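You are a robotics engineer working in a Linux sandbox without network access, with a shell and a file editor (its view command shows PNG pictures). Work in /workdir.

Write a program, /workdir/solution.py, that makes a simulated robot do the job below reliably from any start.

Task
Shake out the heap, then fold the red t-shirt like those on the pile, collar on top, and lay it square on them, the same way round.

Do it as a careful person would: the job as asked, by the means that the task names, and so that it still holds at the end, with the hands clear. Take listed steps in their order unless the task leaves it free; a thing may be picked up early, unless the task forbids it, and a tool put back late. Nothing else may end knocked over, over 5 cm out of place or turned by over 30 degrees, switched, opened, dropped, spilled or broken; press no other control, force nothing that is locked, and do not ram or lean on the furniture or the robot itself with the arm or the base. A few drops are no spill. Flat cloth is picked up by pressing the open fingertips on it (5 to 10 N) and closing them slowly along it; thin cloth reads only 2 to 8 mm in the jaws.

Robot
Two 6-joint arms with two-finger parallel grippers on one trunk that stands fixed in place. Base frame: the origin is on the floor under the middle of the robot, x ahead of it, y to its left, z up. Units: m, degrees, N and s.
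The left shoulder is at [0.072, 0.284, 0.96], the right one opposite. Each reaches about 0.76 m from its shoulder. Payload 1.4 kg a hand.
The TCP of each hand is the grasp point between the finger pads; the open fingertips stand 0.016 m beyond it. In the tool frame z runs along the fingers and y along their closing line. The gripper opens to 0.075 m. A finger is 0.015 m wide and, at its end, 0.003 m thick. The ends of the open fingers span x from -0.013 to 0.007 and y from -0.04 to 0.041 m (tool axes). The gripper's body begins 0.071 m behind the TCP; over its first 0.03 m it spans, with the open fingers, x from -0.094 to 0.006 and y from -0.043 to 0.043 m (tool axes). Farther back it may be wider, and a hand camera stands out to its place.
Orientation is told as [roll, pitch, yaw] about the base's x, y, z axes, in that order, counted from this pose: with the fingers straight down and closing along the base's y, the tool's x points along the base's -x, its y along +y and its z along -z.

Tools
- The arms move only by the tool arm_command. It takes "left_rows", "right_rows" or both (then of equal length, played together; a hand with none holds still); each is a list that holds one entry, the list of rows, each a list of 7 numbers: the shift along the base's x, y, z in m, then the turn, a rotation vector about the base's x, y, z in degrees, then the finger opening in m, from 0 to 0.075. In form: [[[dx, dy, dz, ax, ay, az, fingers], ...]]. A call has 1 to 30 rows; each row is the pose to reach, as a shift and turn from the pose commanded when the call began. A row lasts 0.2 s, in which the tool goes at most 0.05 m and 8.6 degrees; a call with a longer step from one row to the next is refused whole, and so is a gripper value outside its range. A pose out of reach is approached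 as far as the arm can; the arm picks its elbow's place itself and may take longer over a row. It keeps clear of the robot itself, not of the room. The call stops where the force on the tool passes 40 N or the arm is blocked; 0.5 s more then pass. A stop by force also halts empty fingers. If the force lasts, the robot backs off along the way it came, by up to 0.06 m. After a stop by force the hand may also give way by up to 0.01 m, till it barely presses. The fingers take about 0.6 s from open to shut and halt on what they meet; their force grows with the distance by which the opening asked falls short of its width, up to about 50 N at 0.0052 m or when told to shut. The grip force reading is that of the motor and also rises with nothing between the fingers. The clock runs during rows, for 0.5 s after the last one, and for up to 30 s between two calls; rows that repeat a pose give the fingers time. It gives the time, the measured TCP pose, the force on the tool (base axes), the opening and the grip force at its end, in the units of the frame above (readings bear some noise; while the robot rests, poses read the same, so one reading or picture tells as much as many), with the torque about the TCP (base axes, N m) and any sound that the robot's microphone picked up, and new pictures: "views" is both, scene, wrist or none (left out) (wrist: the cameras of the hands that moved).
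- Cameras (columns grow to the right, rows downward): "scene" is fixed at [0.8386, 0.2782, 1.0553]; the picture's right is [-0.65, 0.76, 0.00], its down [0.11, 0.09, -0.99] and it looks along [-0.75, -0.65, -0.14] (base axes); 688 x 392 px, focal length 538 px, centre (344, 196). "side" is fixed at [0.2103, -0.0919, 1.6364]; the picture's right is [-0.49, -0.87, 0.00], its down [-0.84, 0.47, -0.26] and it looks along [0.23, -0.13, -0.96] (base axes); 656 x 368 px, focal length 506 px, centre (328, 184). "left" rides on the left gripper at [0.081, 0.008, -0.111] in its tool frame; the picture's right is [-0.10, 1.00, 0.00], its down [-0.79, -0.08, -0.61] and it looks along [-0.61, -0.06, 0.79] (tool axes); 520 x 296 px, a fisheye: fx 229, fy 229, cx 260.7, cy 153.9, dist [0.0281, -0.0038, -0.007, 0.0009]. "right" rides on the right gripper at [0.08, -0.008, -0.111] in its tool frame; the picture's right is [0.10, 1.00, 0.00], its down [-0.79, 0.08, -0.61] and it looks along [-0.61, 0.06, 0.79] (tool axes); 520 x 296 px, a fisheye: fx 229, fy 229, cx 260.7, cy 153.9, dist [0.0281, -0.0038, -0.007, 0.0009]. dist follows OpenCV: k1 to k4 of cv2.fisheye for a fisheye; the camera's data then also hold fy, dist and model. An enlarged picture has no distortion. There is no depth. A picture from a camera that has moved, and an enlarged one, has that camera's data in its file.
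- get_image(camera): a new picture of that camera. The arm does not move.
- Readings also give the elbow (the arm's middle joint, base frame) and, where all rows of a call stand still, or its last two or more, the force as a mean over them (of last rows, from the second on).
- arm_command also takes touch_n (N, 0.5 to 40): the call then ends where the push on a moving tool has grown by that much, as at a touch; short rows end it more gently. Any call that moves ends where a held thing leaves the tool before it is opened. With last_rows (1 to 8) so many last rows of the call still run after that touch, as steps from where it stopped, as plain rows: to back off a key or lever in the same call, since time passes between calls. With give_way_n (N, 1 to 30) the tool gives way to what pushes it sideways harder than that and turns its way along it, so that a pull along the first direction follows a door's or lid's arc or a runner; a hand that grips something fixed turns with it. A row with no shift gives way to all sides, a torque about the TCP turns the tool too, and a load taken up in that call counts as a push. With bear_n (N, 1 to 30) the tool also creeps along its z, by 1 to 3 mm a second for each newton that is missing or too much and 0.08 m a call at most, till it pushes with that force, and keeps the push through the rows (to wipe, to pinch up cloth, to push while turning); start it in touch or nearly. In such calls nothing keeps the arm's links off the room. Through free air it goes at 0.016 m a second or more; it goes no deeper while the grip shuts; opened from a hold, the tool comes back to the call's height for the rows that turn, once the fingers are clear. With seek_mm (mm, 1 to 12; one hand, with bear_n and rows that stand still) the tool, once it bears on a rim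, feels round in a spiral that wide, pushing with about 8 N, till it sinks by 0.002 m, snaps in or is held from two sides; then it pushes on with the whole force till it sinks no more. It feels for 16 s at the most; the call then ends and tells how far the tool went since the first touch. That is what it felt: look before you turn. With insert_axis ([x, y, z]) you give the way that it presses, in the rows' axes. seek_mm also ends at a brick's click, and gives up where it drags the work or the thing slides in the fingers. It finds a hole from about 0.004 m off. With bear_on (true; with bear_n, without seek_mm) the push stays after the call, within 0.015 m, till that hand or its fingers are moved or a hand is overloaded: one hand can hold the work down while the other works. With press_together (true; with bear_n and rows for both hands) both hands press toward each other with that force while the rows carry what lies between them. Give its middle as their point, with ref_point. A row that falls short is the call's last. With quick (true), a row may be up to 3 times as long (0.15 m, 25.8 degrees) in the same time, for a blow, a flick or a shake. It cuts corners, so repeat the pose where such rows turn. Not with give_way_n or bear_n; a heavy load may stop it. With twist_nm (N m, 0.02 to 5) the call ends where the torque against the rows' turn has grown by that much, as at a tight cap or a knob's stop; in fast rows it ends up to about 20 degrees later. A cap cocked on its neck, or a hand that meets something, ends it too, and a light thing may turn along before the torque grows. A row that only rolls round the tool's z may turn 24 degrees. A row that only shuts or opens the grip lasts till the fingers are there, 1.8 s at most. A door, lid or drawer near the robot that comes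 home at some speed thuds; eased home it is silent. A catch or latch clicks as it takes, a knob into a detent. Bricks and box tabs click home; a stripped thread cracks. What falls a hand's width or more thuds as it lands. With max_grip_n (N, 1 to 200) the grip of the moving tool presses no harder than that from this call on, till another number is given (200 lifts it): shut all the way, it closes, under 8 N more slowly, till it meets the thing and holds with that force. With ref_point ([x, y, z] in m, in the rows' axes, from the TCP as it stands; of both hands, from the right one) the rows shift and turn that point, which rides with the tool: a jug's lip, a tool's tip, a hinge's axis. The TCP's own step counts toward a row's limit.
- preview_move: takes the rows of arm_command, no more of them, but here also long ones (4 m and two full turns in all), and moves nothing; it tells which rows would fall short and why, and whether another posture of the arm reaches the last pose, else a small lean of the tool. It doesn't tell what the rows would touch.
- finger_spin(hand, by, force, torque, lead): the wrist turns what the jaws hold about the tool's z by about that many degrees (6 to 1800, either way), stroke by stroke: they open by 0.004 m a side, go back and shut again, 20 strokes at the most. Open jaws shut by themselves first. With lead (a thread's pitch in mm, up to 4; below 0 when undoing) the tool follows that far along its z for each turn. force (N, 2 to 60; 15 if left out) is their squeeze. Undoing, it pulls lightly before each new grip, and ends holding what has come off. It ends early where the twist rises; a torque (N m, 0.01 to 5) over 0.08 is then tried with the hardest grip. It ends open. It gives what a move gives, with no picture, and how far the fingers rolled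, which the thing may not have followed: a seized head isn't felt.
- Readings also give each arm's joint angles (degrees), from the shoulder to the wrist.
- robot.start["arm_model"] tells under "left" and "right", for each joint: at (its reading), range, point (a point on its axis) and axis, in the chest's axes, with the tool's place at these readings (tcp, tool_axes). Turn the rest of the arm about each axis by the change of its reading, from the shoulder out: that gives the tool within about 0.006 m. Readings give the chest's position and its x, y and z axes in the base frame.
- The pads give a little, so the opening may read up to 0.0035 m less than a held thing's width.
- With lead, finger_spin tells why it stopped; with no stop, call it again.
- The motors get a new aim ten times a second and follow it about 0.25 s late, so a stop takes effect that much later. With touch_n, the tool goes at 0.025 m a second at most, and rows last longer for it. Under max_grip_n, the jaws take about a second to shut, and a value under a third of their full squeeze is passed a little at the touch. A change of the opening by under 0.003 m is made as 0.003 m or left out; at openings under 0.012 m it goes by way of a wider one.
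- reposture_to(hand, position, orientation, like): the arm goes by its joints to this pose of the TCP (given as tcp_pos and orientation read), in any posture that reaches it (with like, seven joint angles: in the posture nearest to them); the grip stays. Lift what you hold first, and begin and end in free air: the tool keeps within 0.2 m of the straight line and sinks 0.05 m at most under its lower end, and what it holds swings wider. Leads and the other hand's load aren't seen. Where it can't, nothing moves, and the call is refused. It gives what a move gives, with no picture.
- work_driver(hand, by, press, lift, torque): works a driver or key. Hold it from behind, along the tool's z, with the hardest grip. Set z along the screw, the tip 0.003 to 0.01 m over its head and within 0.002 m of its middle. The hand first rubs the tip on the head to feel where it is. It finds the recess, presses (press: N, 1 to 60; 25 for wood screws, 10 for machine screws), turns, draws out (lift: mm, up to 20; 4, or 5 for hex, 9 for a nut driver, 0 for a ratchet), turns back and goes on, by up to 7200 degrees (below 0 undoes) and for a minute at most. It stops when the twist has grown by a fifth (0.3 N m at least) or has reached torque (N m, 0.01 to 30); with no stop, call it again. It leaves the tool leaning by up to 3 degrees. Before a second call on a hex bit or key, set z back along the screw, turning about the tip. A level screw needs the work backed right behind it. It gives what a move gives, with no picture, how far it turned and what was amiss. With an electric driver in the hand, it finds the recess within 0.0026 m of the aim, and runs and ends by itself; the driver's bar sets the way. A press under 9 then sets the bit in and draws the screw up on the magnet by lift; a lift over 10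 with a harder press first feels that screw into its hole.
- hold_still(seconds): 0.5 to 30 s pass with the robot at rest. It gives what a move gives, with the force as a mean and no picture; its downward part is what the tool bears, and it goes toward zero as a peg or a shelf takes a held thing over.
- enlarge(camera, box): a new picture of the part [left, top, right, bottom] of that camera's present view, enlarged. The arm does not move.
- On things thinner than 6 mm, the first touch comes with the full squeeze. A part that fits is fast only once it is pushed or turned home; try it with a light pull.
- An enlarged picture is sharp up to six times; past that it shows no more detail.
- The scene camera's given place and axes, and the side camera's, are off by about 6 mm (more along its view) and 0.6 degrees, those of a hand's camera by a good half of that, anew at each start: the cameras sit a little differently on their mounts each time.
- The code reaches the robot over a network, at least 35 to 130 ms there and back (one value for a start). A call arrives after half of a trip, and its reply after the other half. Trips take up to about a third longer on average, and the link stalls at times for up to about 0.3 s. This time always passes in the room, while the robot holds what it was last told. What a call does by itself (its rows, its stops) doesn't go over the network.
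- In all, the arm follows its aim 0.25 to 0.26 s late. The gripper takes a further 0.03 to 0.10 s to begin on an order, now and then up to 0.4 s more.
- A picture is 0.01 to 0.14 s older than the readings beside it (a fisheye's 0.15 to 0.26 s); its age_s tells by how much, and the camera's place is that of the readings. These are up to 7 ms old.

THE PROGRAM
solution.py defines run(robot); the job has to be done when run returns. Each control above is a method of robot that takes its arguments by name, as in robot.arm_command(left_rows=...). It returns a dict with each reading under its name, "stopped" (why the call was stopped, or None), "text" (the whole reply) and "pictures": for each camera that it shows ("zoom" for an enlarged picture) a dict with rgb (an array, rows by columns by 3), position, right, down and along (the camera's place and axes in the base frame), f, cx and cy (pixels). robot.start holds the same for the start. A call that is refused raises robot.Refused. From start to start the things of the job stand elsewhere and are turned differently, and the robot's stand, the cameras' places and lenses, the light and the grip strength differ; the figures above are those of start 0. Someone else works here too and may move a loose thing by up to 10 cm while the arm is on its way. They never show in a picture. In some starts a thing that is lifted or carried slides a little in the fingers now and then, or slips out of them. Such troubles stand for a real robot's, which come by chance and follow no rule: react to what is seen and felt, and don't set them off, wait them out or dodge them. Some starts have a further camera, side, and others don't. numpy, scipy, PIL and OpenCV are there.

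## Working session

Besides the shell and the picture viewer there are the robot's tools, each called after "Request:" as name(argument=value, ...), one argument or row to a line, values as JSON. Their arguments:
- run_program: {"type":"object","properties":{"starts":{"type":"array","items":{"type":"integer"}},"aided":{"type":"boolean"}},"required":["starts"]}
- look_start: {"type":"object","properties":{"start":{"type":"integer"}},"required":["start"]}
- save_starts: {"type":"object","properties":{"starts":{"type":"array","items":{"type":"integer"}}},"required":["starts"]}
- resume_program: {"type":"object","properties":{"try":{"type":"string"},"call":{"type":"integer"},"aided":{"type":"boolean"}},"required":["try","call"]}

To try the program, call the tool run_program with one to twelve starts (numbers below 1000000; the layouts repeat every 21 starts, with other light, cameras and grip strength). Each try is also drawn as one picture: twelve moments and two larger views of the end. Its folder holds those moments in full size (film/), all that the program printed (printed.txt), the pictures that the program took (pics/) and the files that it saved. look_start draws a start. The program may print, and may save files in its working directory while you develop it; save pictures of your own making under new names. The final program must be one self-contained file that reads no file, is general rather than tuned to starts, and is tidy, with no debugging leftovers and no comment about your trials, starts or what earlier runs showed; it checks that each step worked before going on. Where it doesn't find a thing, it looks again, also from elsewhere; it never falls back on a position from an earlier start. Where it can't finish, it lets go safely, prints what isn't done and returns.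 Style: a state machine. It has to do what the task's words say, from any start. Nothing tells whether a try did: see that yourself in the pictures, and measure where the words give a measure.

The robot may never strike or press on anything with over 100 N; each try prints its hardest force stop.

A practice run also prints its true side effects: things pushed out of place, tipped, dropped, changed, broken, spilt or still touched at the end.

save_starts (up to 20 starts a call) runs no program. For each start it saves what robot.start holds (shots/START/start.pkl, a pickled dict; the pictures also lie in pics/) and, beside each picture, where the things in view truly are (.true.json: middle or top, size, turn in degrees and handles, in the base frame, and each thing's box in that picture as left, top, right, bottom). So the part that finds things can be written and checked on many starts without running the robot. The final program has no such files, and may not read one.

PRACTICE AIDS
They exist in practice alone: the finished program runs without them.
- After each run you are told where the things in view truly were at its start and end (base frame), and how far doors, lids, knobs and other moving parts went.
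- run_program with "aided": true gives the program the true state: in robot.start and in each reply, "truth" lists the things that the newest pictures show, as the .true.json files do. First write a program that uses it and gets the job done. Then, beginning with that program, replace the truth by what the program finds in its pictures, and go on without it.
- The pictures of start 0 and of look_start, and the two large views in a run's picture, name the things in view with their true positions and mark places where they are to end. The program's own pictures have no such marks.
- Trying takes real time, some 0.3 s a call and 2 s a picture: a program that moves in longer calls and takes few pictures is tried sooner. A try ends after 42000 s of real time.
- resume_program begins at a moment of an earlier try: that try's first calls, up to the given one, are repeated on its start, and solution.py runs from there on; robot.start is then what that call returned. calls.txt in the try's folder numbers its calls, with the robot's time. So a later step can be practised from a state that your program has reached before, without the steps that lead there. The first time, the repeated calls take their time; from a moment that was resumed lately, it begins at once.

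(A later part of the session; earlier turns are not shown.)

View /workdir/view/a.jpg

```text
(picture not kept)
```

```bash
cd /workdir; grep -v '^#' runs/040_start228/log.txt | grep -v 'offset\|held \|plan_slide\|find_cloth' | cut -c1-200 | sed -n 9,130p
```

```text
    find_tray . . -> Box([ 0.774 -0.359  4.084] [0.25  0.194])
== inspect_shirt call 10 t 46 min 6
  >> shake_by_ends .
== inspect_shirt call 23 t 79 min 22
    body Frame([ 0.468 -0.094 29.143]) half 0.136 neck [0.307 0.111] sleeves [0.182, 0.043] ['a shoulder is turned in', 'a sleeve is turned in']
  >> shake_by_hem . ([0.419 0.041], [ 0.519 -0.193])
== inspect_shirt call 33 t 108 min 29
    body Frame([ 0.409 -0.012  1.768]) half 0.142 neck [0.332 0.033] sleeves [0.095, 0.116] ['a sleeve is turned in', 'a sleeve is turned in']
  >> shake_by_ends . ([0.685 0.091], [ 0.661 -0.113])
== inspect_shirt call 42 t 139 min 37
  >> shake_by_ends . ([0.691 0.109], [0.363 0.035])
inspect_shirt: right hand out of reach, approached as far as the arm can: row 9 (row 9: the arm would meet the other arm; short by 0.008 m and 0.0 degrees)
freeing the hands: right hand out of reach, approached as far as the arm can: row 4 (row 4: the arm would meet the other arm; short by 0.009 m and 0.0 degrees)
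freeing the hands: right hand out of reach, approached as far as the arm can: row 4 (row 4: the arm would meet the other arm; short by 0.016 m and 0.0 degrees)
freeing the hands: right hand out of reach, approached as far as the arm can: row 4 (row 4: the arm would meet the other arm; short by 0.017 m and 0.0 degrees)
== inspect_shirt call 49 t 158 min 41
  >> shake_by_ends . ([0.371 0.025], [ 0.699 -0.167])
  >> move_to_middle .
== inspect_shirt call 56 t 181 min 44
  >> shake_by_ends .
== inspect_shirt call 67 t 217 min 54
  >> shake_by_ends . ([0.495 0.085], [ 0.711 -0.223])
== inspect_shirt call 77 t 248 min 62
    body Frame([ 0.507 -0.04  14.146]) half 0.198 neck [0.276 0.063] sleeves [0.193, 0.139] ['a shoulder is turned in', 'a sleeve is turned in']
  >> shake_by_hem . ([0.465 0.149], [ 0.535 -0.153])
== inspect_shirt call 86 t 275 min 70
  >> shake_by_ends . ([0.697 0.153], [ 0.647 -0.203])
== inspect_shirt call 96 t 307 min 78
  >> shake_by_ends . ([0.711 0.199], [ 0.483 -0.107])
== inspect_shirt call 106 t 338 min 87
  >> shake_by_ends . ([0.705 0.159], [0.509 0.075])
  >> move_to_middle .
== inspect_shirt call 111 t 355 min 90
  >> shake_by_ends .
  >> move_to_middle .
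== inspect_shirt call 116 t 376 min 94
  >> shake_by_ends .
  >> move_to_middle .
== inspect_shirt call 122 t 397 min 96
  >> shake_by_ends .
  >> move_to_middle .
== inspect_shirt call 127 t 416 min 99
  >> shake_by_ends .
  >> move_to_middle .
== inspect_shirt call 132 t 433 min 101
  >> shake_by_ends .
== inspect_shirt call 142 t 469 min 108
  >> shake_by_ends . ([0.371 0.075], [ 0.703 -0.225])
== inspect_shirt call 152 t 501 min 113
    body Frame([ 0.485 -0.01   5.693]) half 0.154 neck [0.295 0.011] sleeves [0.245, 0.233] ['a shoulder is turned in', 'a shoulder is turned in']
  >> shake_by_hem . ([0.475 0.143], [ 0.507 -0.157])
== inspect_shirt call 161 t 528 min 116
    body Frame([ 0.4   -0.004 -0.771]) half 0.156 neck [ 0.404 -0.003] sleeves [0.199, 0.181] [None, None]
    neckline . . Frame([ 0.804 -0.012 -0.771]) 0.746 -> (3.901174, 0.010)
== fold_left call 163 t 533 min 116
  > fold_side . . Frame([ 0.4   -0.004 -1.376]) left {'left': array([0.28 , 0.187]), 'right': array([0.019, 0.144])}
== fold_right call 171 t 561 min 120
  > fold_side . . Frame([ 0.395  0.015 -2.481]) right {'right': array([0.282, 0.162]), 'left': array([0.023, 0.144])}
== fold_in_half call 179 t 592 min 124
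    body Frame([ 0.395 -0.003  0.007]) half 0.088 neck [ 0.404 -0.019] sleeves [0.076, 0.084] 
    widths 1 [0.094, 0.096, 0.095, 0.092, 0.085, 0.08]
    widths -1 [0.089, 0.086, 0.077, 0.062, 0.062, 0.067]
  > fold_hem_to_collar . . Frame([ 0.395 -0.003 -2.91 ]) 0.395
== turn_round call 186 t 615 min 128
    find_parcel <<run_path>.TopView object at 0x7f04c407c690> -> Box([ 0.523 -0.006 86.68 ] [0.171 0.212])
  > swing_round . . Box([ 0.523 -0.006 -3.32 ] [0.212 0.171]) 0.365
== check_turn call 192 t 639 min 131
    find_parcel <<run_path>.TopView object at 0x7f04c407c690> -> Box([0.558 0.024 4.746] [0.218 0.176])
== fetch_pile call 193 t 643 min 132
    find_pile . . -> Box([ 0.709 -0.605 90.881] [0.17 0.2 ])
    neckline . . Frame([ 0.809 -0.603  0.881]) 0.782 -> (10.751937, 0.006)
    neckline . . Frame([  0.609  -0.607 180.881]) 0.782 -> (3.0611465, -0.008)
  > tow . [-0.06   0.006] [ 0.709 -0.605  0.881] [ 0.505 -0.561 -3.849]
== fetch_pile call 198 t 657 min 132
    find_pile . . -> Box([ 0.53  -0.561 87.125] [0.172 0.199])
  > tow . [-0.004  0.04 ] [ 0.53  -0.561 -2.875] [ 0.496 -0.344 -0.118]
== fetch_pile call 201 t 672 min 133
    find_pile . . -> Box([ 0.506 -0.355  1.824] [0.203 0.172])
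  > tow . [-0.011  0.038] [ 0.506 -0.355  1.824] [ 0.471 -0.216  0.436]
== fetch_pile call 204 t 685 min 133
    find_pile . . -> Box([ 0.474 -0.229 90.869] [0.173 0.204])
== stack call 205 t 690 min 134
    find_parcel <<run_path>.TopView object at 0x7f04c407e710> -> Box([0.558 0.024 4.502] [0.218 0.174])
  > lay_on_pile . . Box([   0.558    0.024 -175.498] [0.218 0.174]) Box([ 0.474 -0.229  0.869] [0.2  0.17])
    behind left Frame([0.456 0.003 4.502]) red 0.00 seen 1.00 False
    behind right Frame([0.456 0.003 4.502]) red 0.00 seen 1.00 False
    lay_on opening 0.072 length 0.218 hanging 0.148 aside -0.013 {'left': array([ 0.009, -0.003]), 'right': array([ 0.009, -0.003])}
== check_stack call 213 t 716 min 140
    find_parcel <<run_path>.TopView object at 0x7f04c4002fd0> -> None
    neckline . . Frame([ 0.579 -0.227  0.869]) 0.796 0.060 -> (9.564258, -0.036)
    find_stack . . -> Box([ 0.462 -0.194 12.691] [0.201 0.245])
== return_pile call 215 t 719 min 141
    find_stack . . -> Box([ 0.462 -0.193 12.502] [0.201 0.248])
  > push . [ -0.014   0.085 -90.    180.     -0.012] [ 0.473 -0.228  0.68 ] [ 0.497 -0.401 21.764]
== return_pile call 219 t 732 min 143
    find_stack . . -> Box([ 0.471 -0.346 39.532] [0.2   0.226])
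  > push . [  0.045   0.085 -90.      0.      0.001] [ 0.497 -0.371 27.71 ] [ 0.516 -0.426  9.547]
== return_pile call 223 t 747 min 145
    find_stack . . -> Box([ 0.492 -0.37  17.067] [0.198 0.264])
  > push . [ -0.01    0.085 -90.      0.      0.019] [ 0.506 -0.404  5.245] [ 0.548 -0.601  9.255]
== return_pile call 228 t 767 min 147
    find_stack . . -> Box([ 0.523 -0.521 17.209] [0.194 0.288])
  > push . [  0.004   0.085 -90.      0.      0.004] [ 0.538 -0.555  5.387] [ 0.546 -0.629  1.613]
== return_pile call 232 t 783 min 149
    find_stack . . -> Box([ 0.529 -0.559  9.253] [0.191 0.28 ])
  > push . [-0.1    0.002 -0.     0.    -0.008] [ 0.539 -0.595 -2.569] [ 0.705 -0.606 -0.435]
== return_pile call 236 t 800 min 151
    find_stack . . -> Box([ 0.666 -0.587 92.194] [0.273 0.177])
  > push . [-0.1   -0.027  0.     0.     0.006] [ 0.671 -0.624 -9.628] [ 0.714 -0.623  0.466]
== return_pile call 240 t 814 min 152
    find_stack . . -> Box([ 0.671 -0.582 89.534] [0.283 0.185])
  > push . [-0.1   -0.027  0.     0.     0.006] [  0.675  -0.619 -12.288] [ 0.718 -0.619 -2.269]
== return_pile call 244 t 828 min 153
```

```bash
cd /workdir; ls; wc -l src/*.py
```

```text
build.py
build_dev.py
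calib_an.py
coll.py
ed.py
exp
fake.py
hand_masks.pkl
layouts.py
loc
log.txt
mont.py
pics
replay.py
res.py
runs
seq.py
shots
show.py
smoke.py
solution.py
src
st.py
start0
tools_tmp
top.py
tops.py
view
vs2.py
vsearch.py
   194 src/base.py
    42 src/dev.py
    91 src/e_common.py
    91 src/harness.py
   189 src/p1_geom.py
   142 src/p2_arms.py
   270 src/p3_cam.py
   114 src/p4_things.py
   200 src/p5_shirt.py
   366 src/p6_moves.py
   202 src/p7_slide.py
   404 src/p8_job.py
  1887 src/prog.py
    42 src/x33.py
  4234 total
```

```bash
cd /workdir; cat src/p8_job.py
```

```text
# ----------------------------------------------------------------- the job

MIDDLE, RIGHT, FAR_RIGHT = np.array([(0.48, 0.), (0.5, -0.33), (0.52, -0.72)])
WORK_AREA = Box(0.55, 0., 0, [0.35, 0.24])
CLEAR_NECKLINE, LEAST_HEM_LIKENESS = 6.8, 0.6
MOST_VISITS = {'inspect_shirt': 24, 'fold_in_half': 12, 'fetch_pile': 12, 'return_pile': 14}
LAST_RESTART, LAST_SHAKE = 520, 800  # s on the robot's clock


class Job:
    """A state machine: each state looks, checks what was done before, takes one step and returns the next state."""

    def __init__(self, robot):
        self.eyes = Eyes(robot)
        self.arms = Arms(robot, self.eyes.joint_errors)
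        self.visits, self.troubles = Counter(), 0
        self.tray = self.tray_home = self.pile = self.pile_home = self.under_stack = None
        self.shirt_at, self.shirt, self.parcel = RIGHT, None, None
        self.laid, self.hem_shakes, self.sleeve_shakes, self.turns, self.touch_ups = None, 0, 0, 0, 0
        self.pile_away, self.stacked, self.given_up = False, False, False
        self.not_done = []

    def run(self):
        state = self.find_table
        while state:
            self.visits[state.__name__] += 1
            if self.visits[state.__name__] > MOST_VISITS.get(state.__name__, 6):
                state = self.give_up(state)
                continue
            try:
                state, self.troubles = state(), 0
            except Trouble as trouble:
                print(f'{state.__name__}: {trouble}')
                self.troubles += 1
                self.free_hands()
        print('Not done: ' + '; '.join(self.not_done) if self.not_done else 'The shirt lies folded on the pile.')

    def give_up(self, state):
        """Note what is left undone and go on to what can still be put back."""
        if state == self.finish:
            return None
        if state == self.return_tray:
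            self.not_done.append('the tray is not back in its place')
            return self.finish
        if state == self.return_pile:
            self.not_done.append('the pile is not back in its place')
        else:
            self.not_done.append(f'the shirt is not folded on the pile ({state.__name__} failed)')
        self.given_up = True
        if self.pile_away and state != self.return_pile:
            return self.return_pile
        return self.return_tray if self.tray_home else self.finish

    def free_hands(self):
        """Put down whatever the hands still hold, and raise them."""
        arms = self.arms
        for _ in range(3):
            try:
                path = arms.path()
                carrying = [h for h in HANDS if arms.holds(h) and arms.aim[h][0][2] > TABLE_Z + 0.2]
                if len(carrying) == 1:
                    idle = other(carrying[0])
                    path.fingers(0.04, [idle]).to({idle: ASIDE[idle]}, by_joints=True)
                for x, z, lean in ((0.55, 1.15, 75), (0.56, 0.9, 45), (self.hem_x + 0.1, 0.78, 10)) if carrying else ():
                    y, half_span = 0.05 * self.pile_away, 0.125 * (len(carrying) - 1)
                    path.to({h: leaning(h, [x, y + SIDE[h] * half_span, z], 0, lean) for h in carrying})
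                low = [h for h in HANDS if path.at[h][0][2] < TABLE_Z + 0.2]
                draw_back(let_go(path), low).by(0.04 * UP, low).run(max_grip_n=200)
                return arms.get_in_step()
            except Trouble as trouble:
                print(f'freeing the hands: {trouble}')

    # ---- looking

    @property
    def hem_x(self):
        """How far from the robot to lay the hem."""
        return np.clip(self.eyes.corner[0] + 0.015, 0.295, 0.39)

    def overhang(self, shirt):
        """How far the hem hangs over the table's near edge."""
        return self.eyes.corner[0] - shirt.origin[0]

    def look(self, point):
        goals = {'right': viewpoint(point)}
        if np.linalg.norm(self.arms.aim['left'][0] - ASIDE['left'][0]) > 0.05:
            goals['left'] = ASIDE['left']
        path = self.arms.path(*goals).to(goals, by_joints=True, opening=0.).wait(2)
        return self.eyes.survey(path.run(views='wrist'), 'right')

    def find(self, name, finder, point):
        """Look for a thing where it should be, then all along the table; returns it and the view."""
        for place in (point, point + [0, 0.12], point - [0, 0.12], MIDDLE, RIGHT, FAR_RIGHT):
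            view = self.look(place)
            thing = finder(self.eyes, view)
            if thing:
                return thing, view
        raise Trouble(f'the {name} is not to be seen')

    def find_shirt(self):
        cloth = self.find('shirt', find_cloth, self.shirt_at)[0]
        if cloth.top.in_sight(cloth.outline).mean() < 0.95 and np.linalg.norm(cloth.middle - self.shirt_at) > 0.04:
            cloth = self.find('shirt', find_cloth, cloth.middle)[0]
        self.shirt_at = cloth.middle
        return cloth

    # ---- making room

    def find_table(self):
        arms, eyes = self.arms, self.eyes
        if not eyes.calibrate(arms.reply):
            swing = 12 * self.visits['find_table']
            goals = {'left': forward('left', [swing - 30, 2, 44, 81, 60, 112]), 'right': viewpoint(MIDDLE - [0, swing / 500])}
            if not eyes.calibrate(arms.path().to(goals, by_joints=True, opening=0.).wait(2).run(views='wrist')):
                raise Trouble("the table's corner is not to be seen")
        near, left = eyes.corner
        goals = {'left': leaning('left', [near + 0.07, left - 0.08, 0.83], 0, -16), 'right': viewpoint(MIDDLE)}
        eyes.calibrate(arms.path().to(goals, by_joints=True, opening=0.).wait(2).run(views='wrist'))
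        return self.park_tray

    def park_tray(self):
        """Slide the tray out of the only place that both hands reach."""
        self.tray = self.find('tray', find_tray, self.tray.origin if self.tray else MIDDLE)[0].lengthwise(45)
        if WORK_AREA.gap(self.tray.place, self.tray.half) > 0:
            return self.inspect_shirt
        self.tray_home = self.tray_home or self.tray
        self.tray = slide_tray(self.arms, self.tray, Frame(min(self.eyes.corner[0] + 0.54, 0.79), -0.39, 0))
        return self.park_tray

    # ---- spreading the shirt out

    def inspect_shirt(self):
        """Judge how the shirt lies, and take the step that brings it nearer to lying flat on its face.

        Hanging by its hem lets the shoulders fall out, and hanging by its sleeves lets the hem fall out.
        """
        cloth = self.find_shirt()
        corners, likeness = cloth.hem()
        if likeness > LEAST_HEM_LIKENESS and self.laid in ('away', 'upright'):
            left, right = corners
            self.shirt, half = cloth.body(Frame(*(left + right) / 2, heading(left - right) - 90), HALF_WIDTH)
            length, aside = self.shirt.local(cloth.neck(self.shirt).origin)
            wide = half > HALF_WIDTH - 0.009 and not any(cloth.flaw_of_side(self.shirt, side) for side in (1, -1))
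            straight = length > LENGTH - 0.04 and abs(aside) < 0.03 and abs(self.shirt.angle) < 9 and abs(self.shirt.origin[1]) < 0.04
            if wide and straight and self.shirt.origin[0] > self.hem_x + 0.05:
                return self.draw_nearer(cloth, corners)
            if wide and straight and self.face_up(cloth):
                return self.turn_over(cloth)
            if self.hem_shakes < 1 + wide and not (wide and straight and length > LENGTH - 0.023):
                return self.shake_by_hem(cloth, corners)
            sleeves = min(cloth.extent(self.shirt, side, ARMPIT - 0.03, LENGTH) for side in (1, -1))
            if wide and straight and (sleeves > HALF_WIDTH + 0.018 or self.sleeve_shakes >= 2):
                return self.fold_left
        if self.arms.reply['t'] > LAST_SHAKE:
            return self.give_up(self.inspect_shirt)
        if self.laid and self.sleeve_shakes < 4:
            askew = self.laid == 'askew' or self.laid == 'away' and likeness < LEAST_HEM_LIKENESS
            self.sleeve_shakes += 1
            return self.shake_by_ends(cloth, cloth.sleeve_tips_askew(self.sleeve_shakes - 1) if askew else cloth.sleeve_tips())
        self.sleeve_shakes = 0
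        return self.shake_by_ends(cloth)

    def face_up(self, cloth):
        """Whether the front of the collar shows; with each turn of the shirt it has to show more clearly."""
        return neckline(self.eyes, cloth.view, cloth.neck(self.shirt), CLOTH_Z)[0] > CLEAR_NECKLINE + 0.7 * min(self.turns, 3)

    def grips(self, cloth, tips, inset, yaws, free):
        """Poses just inside these tips, the farther in the more often it has gone wrong, and clear of the trunk."""
        def pose(hand, tip, yaw):
            x, y = tip + (inset + 0.005 * min(self.troubles, 4)) * cloth.inward(tip)
            x = max(x, self.eyes.corner[0] + 0.012, BASE[hand][0] + 0.275 * abs(y - BASE[hand][1]))
            return fingertips_at(hand, (x, y, PINCH_Z), yaw, free)

        return {h: pose(h, tip, yaw) for h, tip, yaw in zip(HANDS, tips, yaws)}

    def take(self, cloth, poses, opening):
        path = self.arms.path().fingers(opening)
        path.to({h: (p + [0, SIDE[h] * 0.04, 0.12], R) for h, (p, R) in poses.items()}, by_joints=True)
        pinch(path, cloth, poses, opening, lift=0.03)
        self.shirt_at, self.laid = MIDDLE, None
        return Spread(self.arms)

    def take_hem(self, cloth, corners):
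        return self.take(cloth, self.grips(cloth, corners, 0.014, (0, 0), 25), 0.04)

    def shake_by_ends(self, cloth, *wished):
        """Take the shirt by the wished pair of tips, or else by tips that lie far apart, and shake it out."""
        inset, opening, hanging = (0.014, 0.035, 0.35) if self.laid else (0.008, 0.03, 0.3)
        pairs = cloth.far_ends()
        for tips in (*wished, *pairs[:max(3, len(pairs) // 10)]):
            try:
                poses = self.grips(cloth, tips, inset, [heading(tip - BASE[h][:2]) for h, tip in zip(HANDS, tips)], 30)
            except Trouble:
                continue
            if min(arms_gap(poses), arms_gap(raised(poses, 0.05))) < self.arms.least_gap:
                continue
            held = self.take(cloth, poses, opening)
            held.lift()
            held.stretch(0.28)
            held.shake()
            held.stretch(0.28)
            held.lay_away(max(self.hem_x + hanging, 0.66))
            self.hem_shakes, self.laid = 0, 'askew' if held.half_span > 0.255 else 'away'
            return self.inspect_shirt
        return self.move_to_middle(cloth)

    def move_to_middle(self, cloth, lifted=False):
        """With one hand, lay the shirt where both reach it; from the pile it is lifted clear first."""
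        hand = 'left' if self.shirt_at[1] > 0 else 'right'
        tip = cloth.tip(heading(np.array([self.hem_x, 0]) - self.shirt_at))
        point = tip + (0.033 if lifted else 0.012) * cloth.inward(tip)
        point = at_height(point, PINCH_Z + PILE_HEIGHT * (lifted and outside(self.pile.corners(), point[None])[0] < 0.01))
        path = self.arms.path().to({other(hand): ASIDE[other(hand)]}, by_joints=True)
        pinch(path, cloth, {hand: fingertips_at(hand, point, heading(point - BASE[hand]), 60)}, lift=0.03)
        goal = np.array([self.hem_x + 0.12, -SIDE[hand] * (0.12 if lifted else 0.06)])
        for place in (self.shirt_at, goal) if lifted else ():
            path.to({hand: leaning(hand, at_height(place, 1.2), heading(place - BASE[hand][:2]), 45)})
        path.to({hand: leaning(hand, at_height(goal, 0.83 if lifted else 0.79), SIDE[hand] * -40)}, step=0.035)
        draw_back(let_go(path, [hand]), [hand]).run()
        self.shirt_at, self.laid = MIDDLE, None
        return self.inspect_shirt

    def shake_by_hem(self, cloth, corners):
        held = self.take_hem(cloth, corners)
        self.hem_shakes += 1
        held.lift()
        held.stretch(HALF_WIDTH - 0.01)
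        if self.hem_shakes > 1:
            held.shake()
        held.fling(self.hem_x + np.clip(self.overhang(self.shirt), 0, 0.015))
        self.laid = 'upright'
        return self.inspect_shirt

    def draw_nearer(self, cloth, corners):
        self.take_hem(cloth, corners).draw_to(self.hem_x)
        self.laid = 'upright'
        return self.inspect_shirt

    def turn_over(self, cloth):
        Side(self.arms, cloth, self.shirt, 'left').turn_over(self.hem_x)
        self.laid, self.hem_shakes, self.sleeve_shakes, self.turns = 'turned', 0, 0, self.turns + 1
        return self.inspect_shirt

    # ---- folding

    def start_over(self, flaw, laid=None):
        print(f'starting over: {flaw}')
        self.laid, self.hem_shakes, self.touch_ups, self.stacked = laid, 0, 0, False
        return self.return_pile if self.pile_away else self.inspect_shirt

    def fold_left(self):
        return self.fold('left', self.fold_right)

    def fold_right(self):
        return self.fold('right', self.fold_in_half)

    def fold(self, hand, then):
        cloth, side = self.find_shirt(), SIDE[hand]
        shirt = self.shirt = cloth.follow(self.shirt, side)
        flaw = cloth.flaw_of_side(shirt, side)
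        if flaw:
            return self.start_over(flaw, 'upright')
        Side(self.arms, cloth, shirt, hand).fold()
        return then

    def fold_in_half(self):
        cloth = self.find_shirt()
        strip = cloth.headed_for_neck(Frame(*cloth.body(self.shirt, FOLD_LINE)[0].origin, self.shirt.angle))
        for hand in HANDS:
            bulge = cloth.bulge(strip, SIDE[hand])
            if bulge is not None and self.touch_ups < 3:
                self.touch_ups += 1
                tuck_in(self.arms, cloth, strip, hand, bulge)
                return self.fold_in_half
        flaw = cloth.flaw_of_fold(strip, 1) or cloth.flaw_of_fold(strip, -1)
        if flaw:
            return self.start_over(flaw, 'upright')
        if self.overhang(strip) > 0.003 and self.touch_ups < 4:
            self.touch_ups += 1
            draw_onto_table(self.arms, cloth, strip, self.overhang(strip))
            return self.fold_in_half
        fold_hem_to_collar(self.arms, cloth, strip, self.eyes.corner[0])
        self.shirt_at = np.array([0.55, strip.origin[1]])
        return self.turn_round

    def find_parcel(self, angle, z=TABLE_Z):
        """The folded shirt, headed for its collar, which lies roughly this way (None if it has come undone), and its cloth."""
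        cloth = Cloth(self.eyes, self.find_shirt().view, z + 0.7 * SHIRT_HEIGHT)
        parcel = find_parcel(cloth.top)
        parcel = parcel and parcel.turned_to(angle)
        folded = parcel and (abs(2 * parcel.half - PARCEL_SIZE) < 0.04).all()
        return parcel if folded else None, cloth

    def turn_round(self):
        """Turn the folded shirt so that, flipped onto the pile, it has its collar where the pile's are."""
        parcel, cloth = self.find_parcel(0)
        if not parcel:
            return self.start_over('the folded shirt is not square')
        swing_round(self.arms, cloth, parcel, max(0.275, self.eyes.corner[0] - 0.03))
        self.shirt_at = MIDDLE
        return self.check_turn

    def check_turn(self):
        self.parcel = self.find_parcel(180)[0]
        if not self.parcel or abs(wrap(self.parcel.angle - 180)) > 25:
            return self.start_over('the folded shirt did not turn as a whole')
        return self.fetch_pile

    # ---- stacking

    def slide_pile(self, goal, tolerance, holds_for, move, obstacles):
        """Slide the pile one arc further; returns False once it is at the goal, or can't come nearer."""
        plan = plan_slide(self.pile, goal, np.array(tolerance), holds_for, [box for box in obstacles if box], self.eyes.corner[0])
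        if plan:
            self.pile_away = True
            move(self.arms, plan[0], self.pile.place, plan[1])
            self.pile = Box(*plan[1], self.pile.half)
        return bool(plan)

    def fetch_pile(self):
        pile, view = self.find('pile', find_pile, self.pile.origin if self.pile else FAR_RIGHT)
        if not self.pile_away:
            pile = pile.lengthwise(0)
            ends = [neckline(self.eyes, view, pile.moved([sign * pile.half[0], 0], 90 - 90 * sign), PILE_TOP)[0] for sign in (1, -1)]
            self.pile = self.pile_home = pile.turned_to(pile.angle + (180 if ends[1] > max(2 * ends[0], CLEAR_NECKLINE + 1) else 0))
        self.pile = Box(*pile.lengthwise(self.pile.angle).place, self.pile_home.half)
        beside = self.parcel.corners()[:, 1].min() - self.pile.half[1] - 0.04
        goal = np.array([max(0.415, self.eyes.corner[0] + 0.075), min(beside, -0.215), 0])
        if self.slide_pile(goal, (0.025, 0.02, 8), tow_holds, tow, [self.tray, self.parcel]):
            return self.fetch_pile
        if np.linalg.norm(self.pile.origin - goal[:2]) > 0.06:
            raise Trouble('the pile cannot be brought within reach of both hands')
        return self.stack

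    def stack(self):
        parcel, cloth = self.find_parcel(self.parcel.angle)
        if not parcel:
            return self.start_over('the folded shirt has come undone')
        lay_on_pile(self.arms, cloth, parcel, self.pile, checked=self.troubles < 2)
        self.shirt_at = self.pile.origin
        return self.check_stack

    def check_stack(self):
        parcel, cloth = self.find_parcel(self.pile.angle, PILE_TOP)
        clearness, aside = neckline(self.eyes, cloth.view, self.pile.moved([self.pile.half[0] + 0.005, 0]), cloth.top.z, 0.06)
        square = parcel and abs(self.pile.local(parcel.corners()) - self.pile.local(self.pile.corners())).max() < 0.035
        whole = square and cloth.depth(parcel.corners()[[0, 3]]).min() > -0.02
        if not whole or clearness > CLEAR_NECKLINE and abs(aside) > 0.03:
            if self.arms.reply['t'] < LAST_RESTART:
                return self.take_off
            self.not_done.append('the shirt is not folded neatly with its collar in the middle')
        stack = find_stack(self.eyes, cloth.view)
        self.stacked, self.under_stack = True, self.pile.seen_from(stack.turned_to(self.pile.angle) if stack else self.pile)
        return self.return_pile

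    def take_off(self):
        """Take a badly laid shirt off the pile again."""
        cloth = self.find_shirt()
        if outside(self.pile.corners(), cloth.outline).min() > 0.01 and outside(self.pile.corners(), cloth.middle[None]) > 0:
            return self.start_over('the shirt did not lie square on the pile')
        self.move_to_middle(Cloth(self.eyes, cloth.view, PILE_TOP), lifted=True)
        return self.take_off

    # ---- tidying up

    def return_pile(self):
        pile = self.find('pile', find_stack if self.stacked else find_pile, self.pile.origin)[0].turned_to(self.pile.angle)
        self.pile = Box(*(pile.moved(*self.under_stack) if self.stacked else pile).place, self.pile_home.half)
        if self.slide_pile(self.pile_home.place, (0.014, 0.014, 7), push_holds, push, [self.tray]):
            return self.return_pile
        if np.linalg.norm(self.pile.origin - self.pile_home.origin) > 0.05:
            self.not_done.append('the pile cannot be pushed back to its place')
        self.pile_away = False
        return self.return_tray if self.stacked or self.given_up else self.inspect_shirt

    def return_tray(self):
        """Slide the tray back; where it has stayed a little short, aim that much beyond its place."""
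        home = self.tray_home
        if not home:
            return self.finish
        self.tray = self.find('tray', find_tray, self.tray.origin)[0].lengthwise(45)
        short = home.origin - self.tray.origin
        if np.linalg.norm(short) < 0.024 + 0.003 * self.visits['return_tray'] and abs(self.tray.angle - home.angle) < 14:
            return self.finish
        beyond = Frame(*home.origin + 0.7 * short, home.angle)
        nearly_home = np.linalg.norm(short) < 0.06 and tray_grip(self.tray, beyond)
        self.tray = slide_tray(self.arms, self.tray, beyond if nearly_home else home)
        return self.return_tray

    def finish(self):
        """With both hands well clear, see that the shirt has stayed on the pile."""
        if not self.stacked:
            self.arms.path().to(ASIDE, by_joints=True, opening=0.04).run()
            return None
        stack = self.find('pile', find_stack, self.pile.origin)[0].turned_to(self.pile.angle)
        if (stack.half - self.pile.half).max() > 0.022:
            self.not_done.append('the shirt does not lie square on the pile')
        return None


def run(robot):
    Job(robot).run()
```

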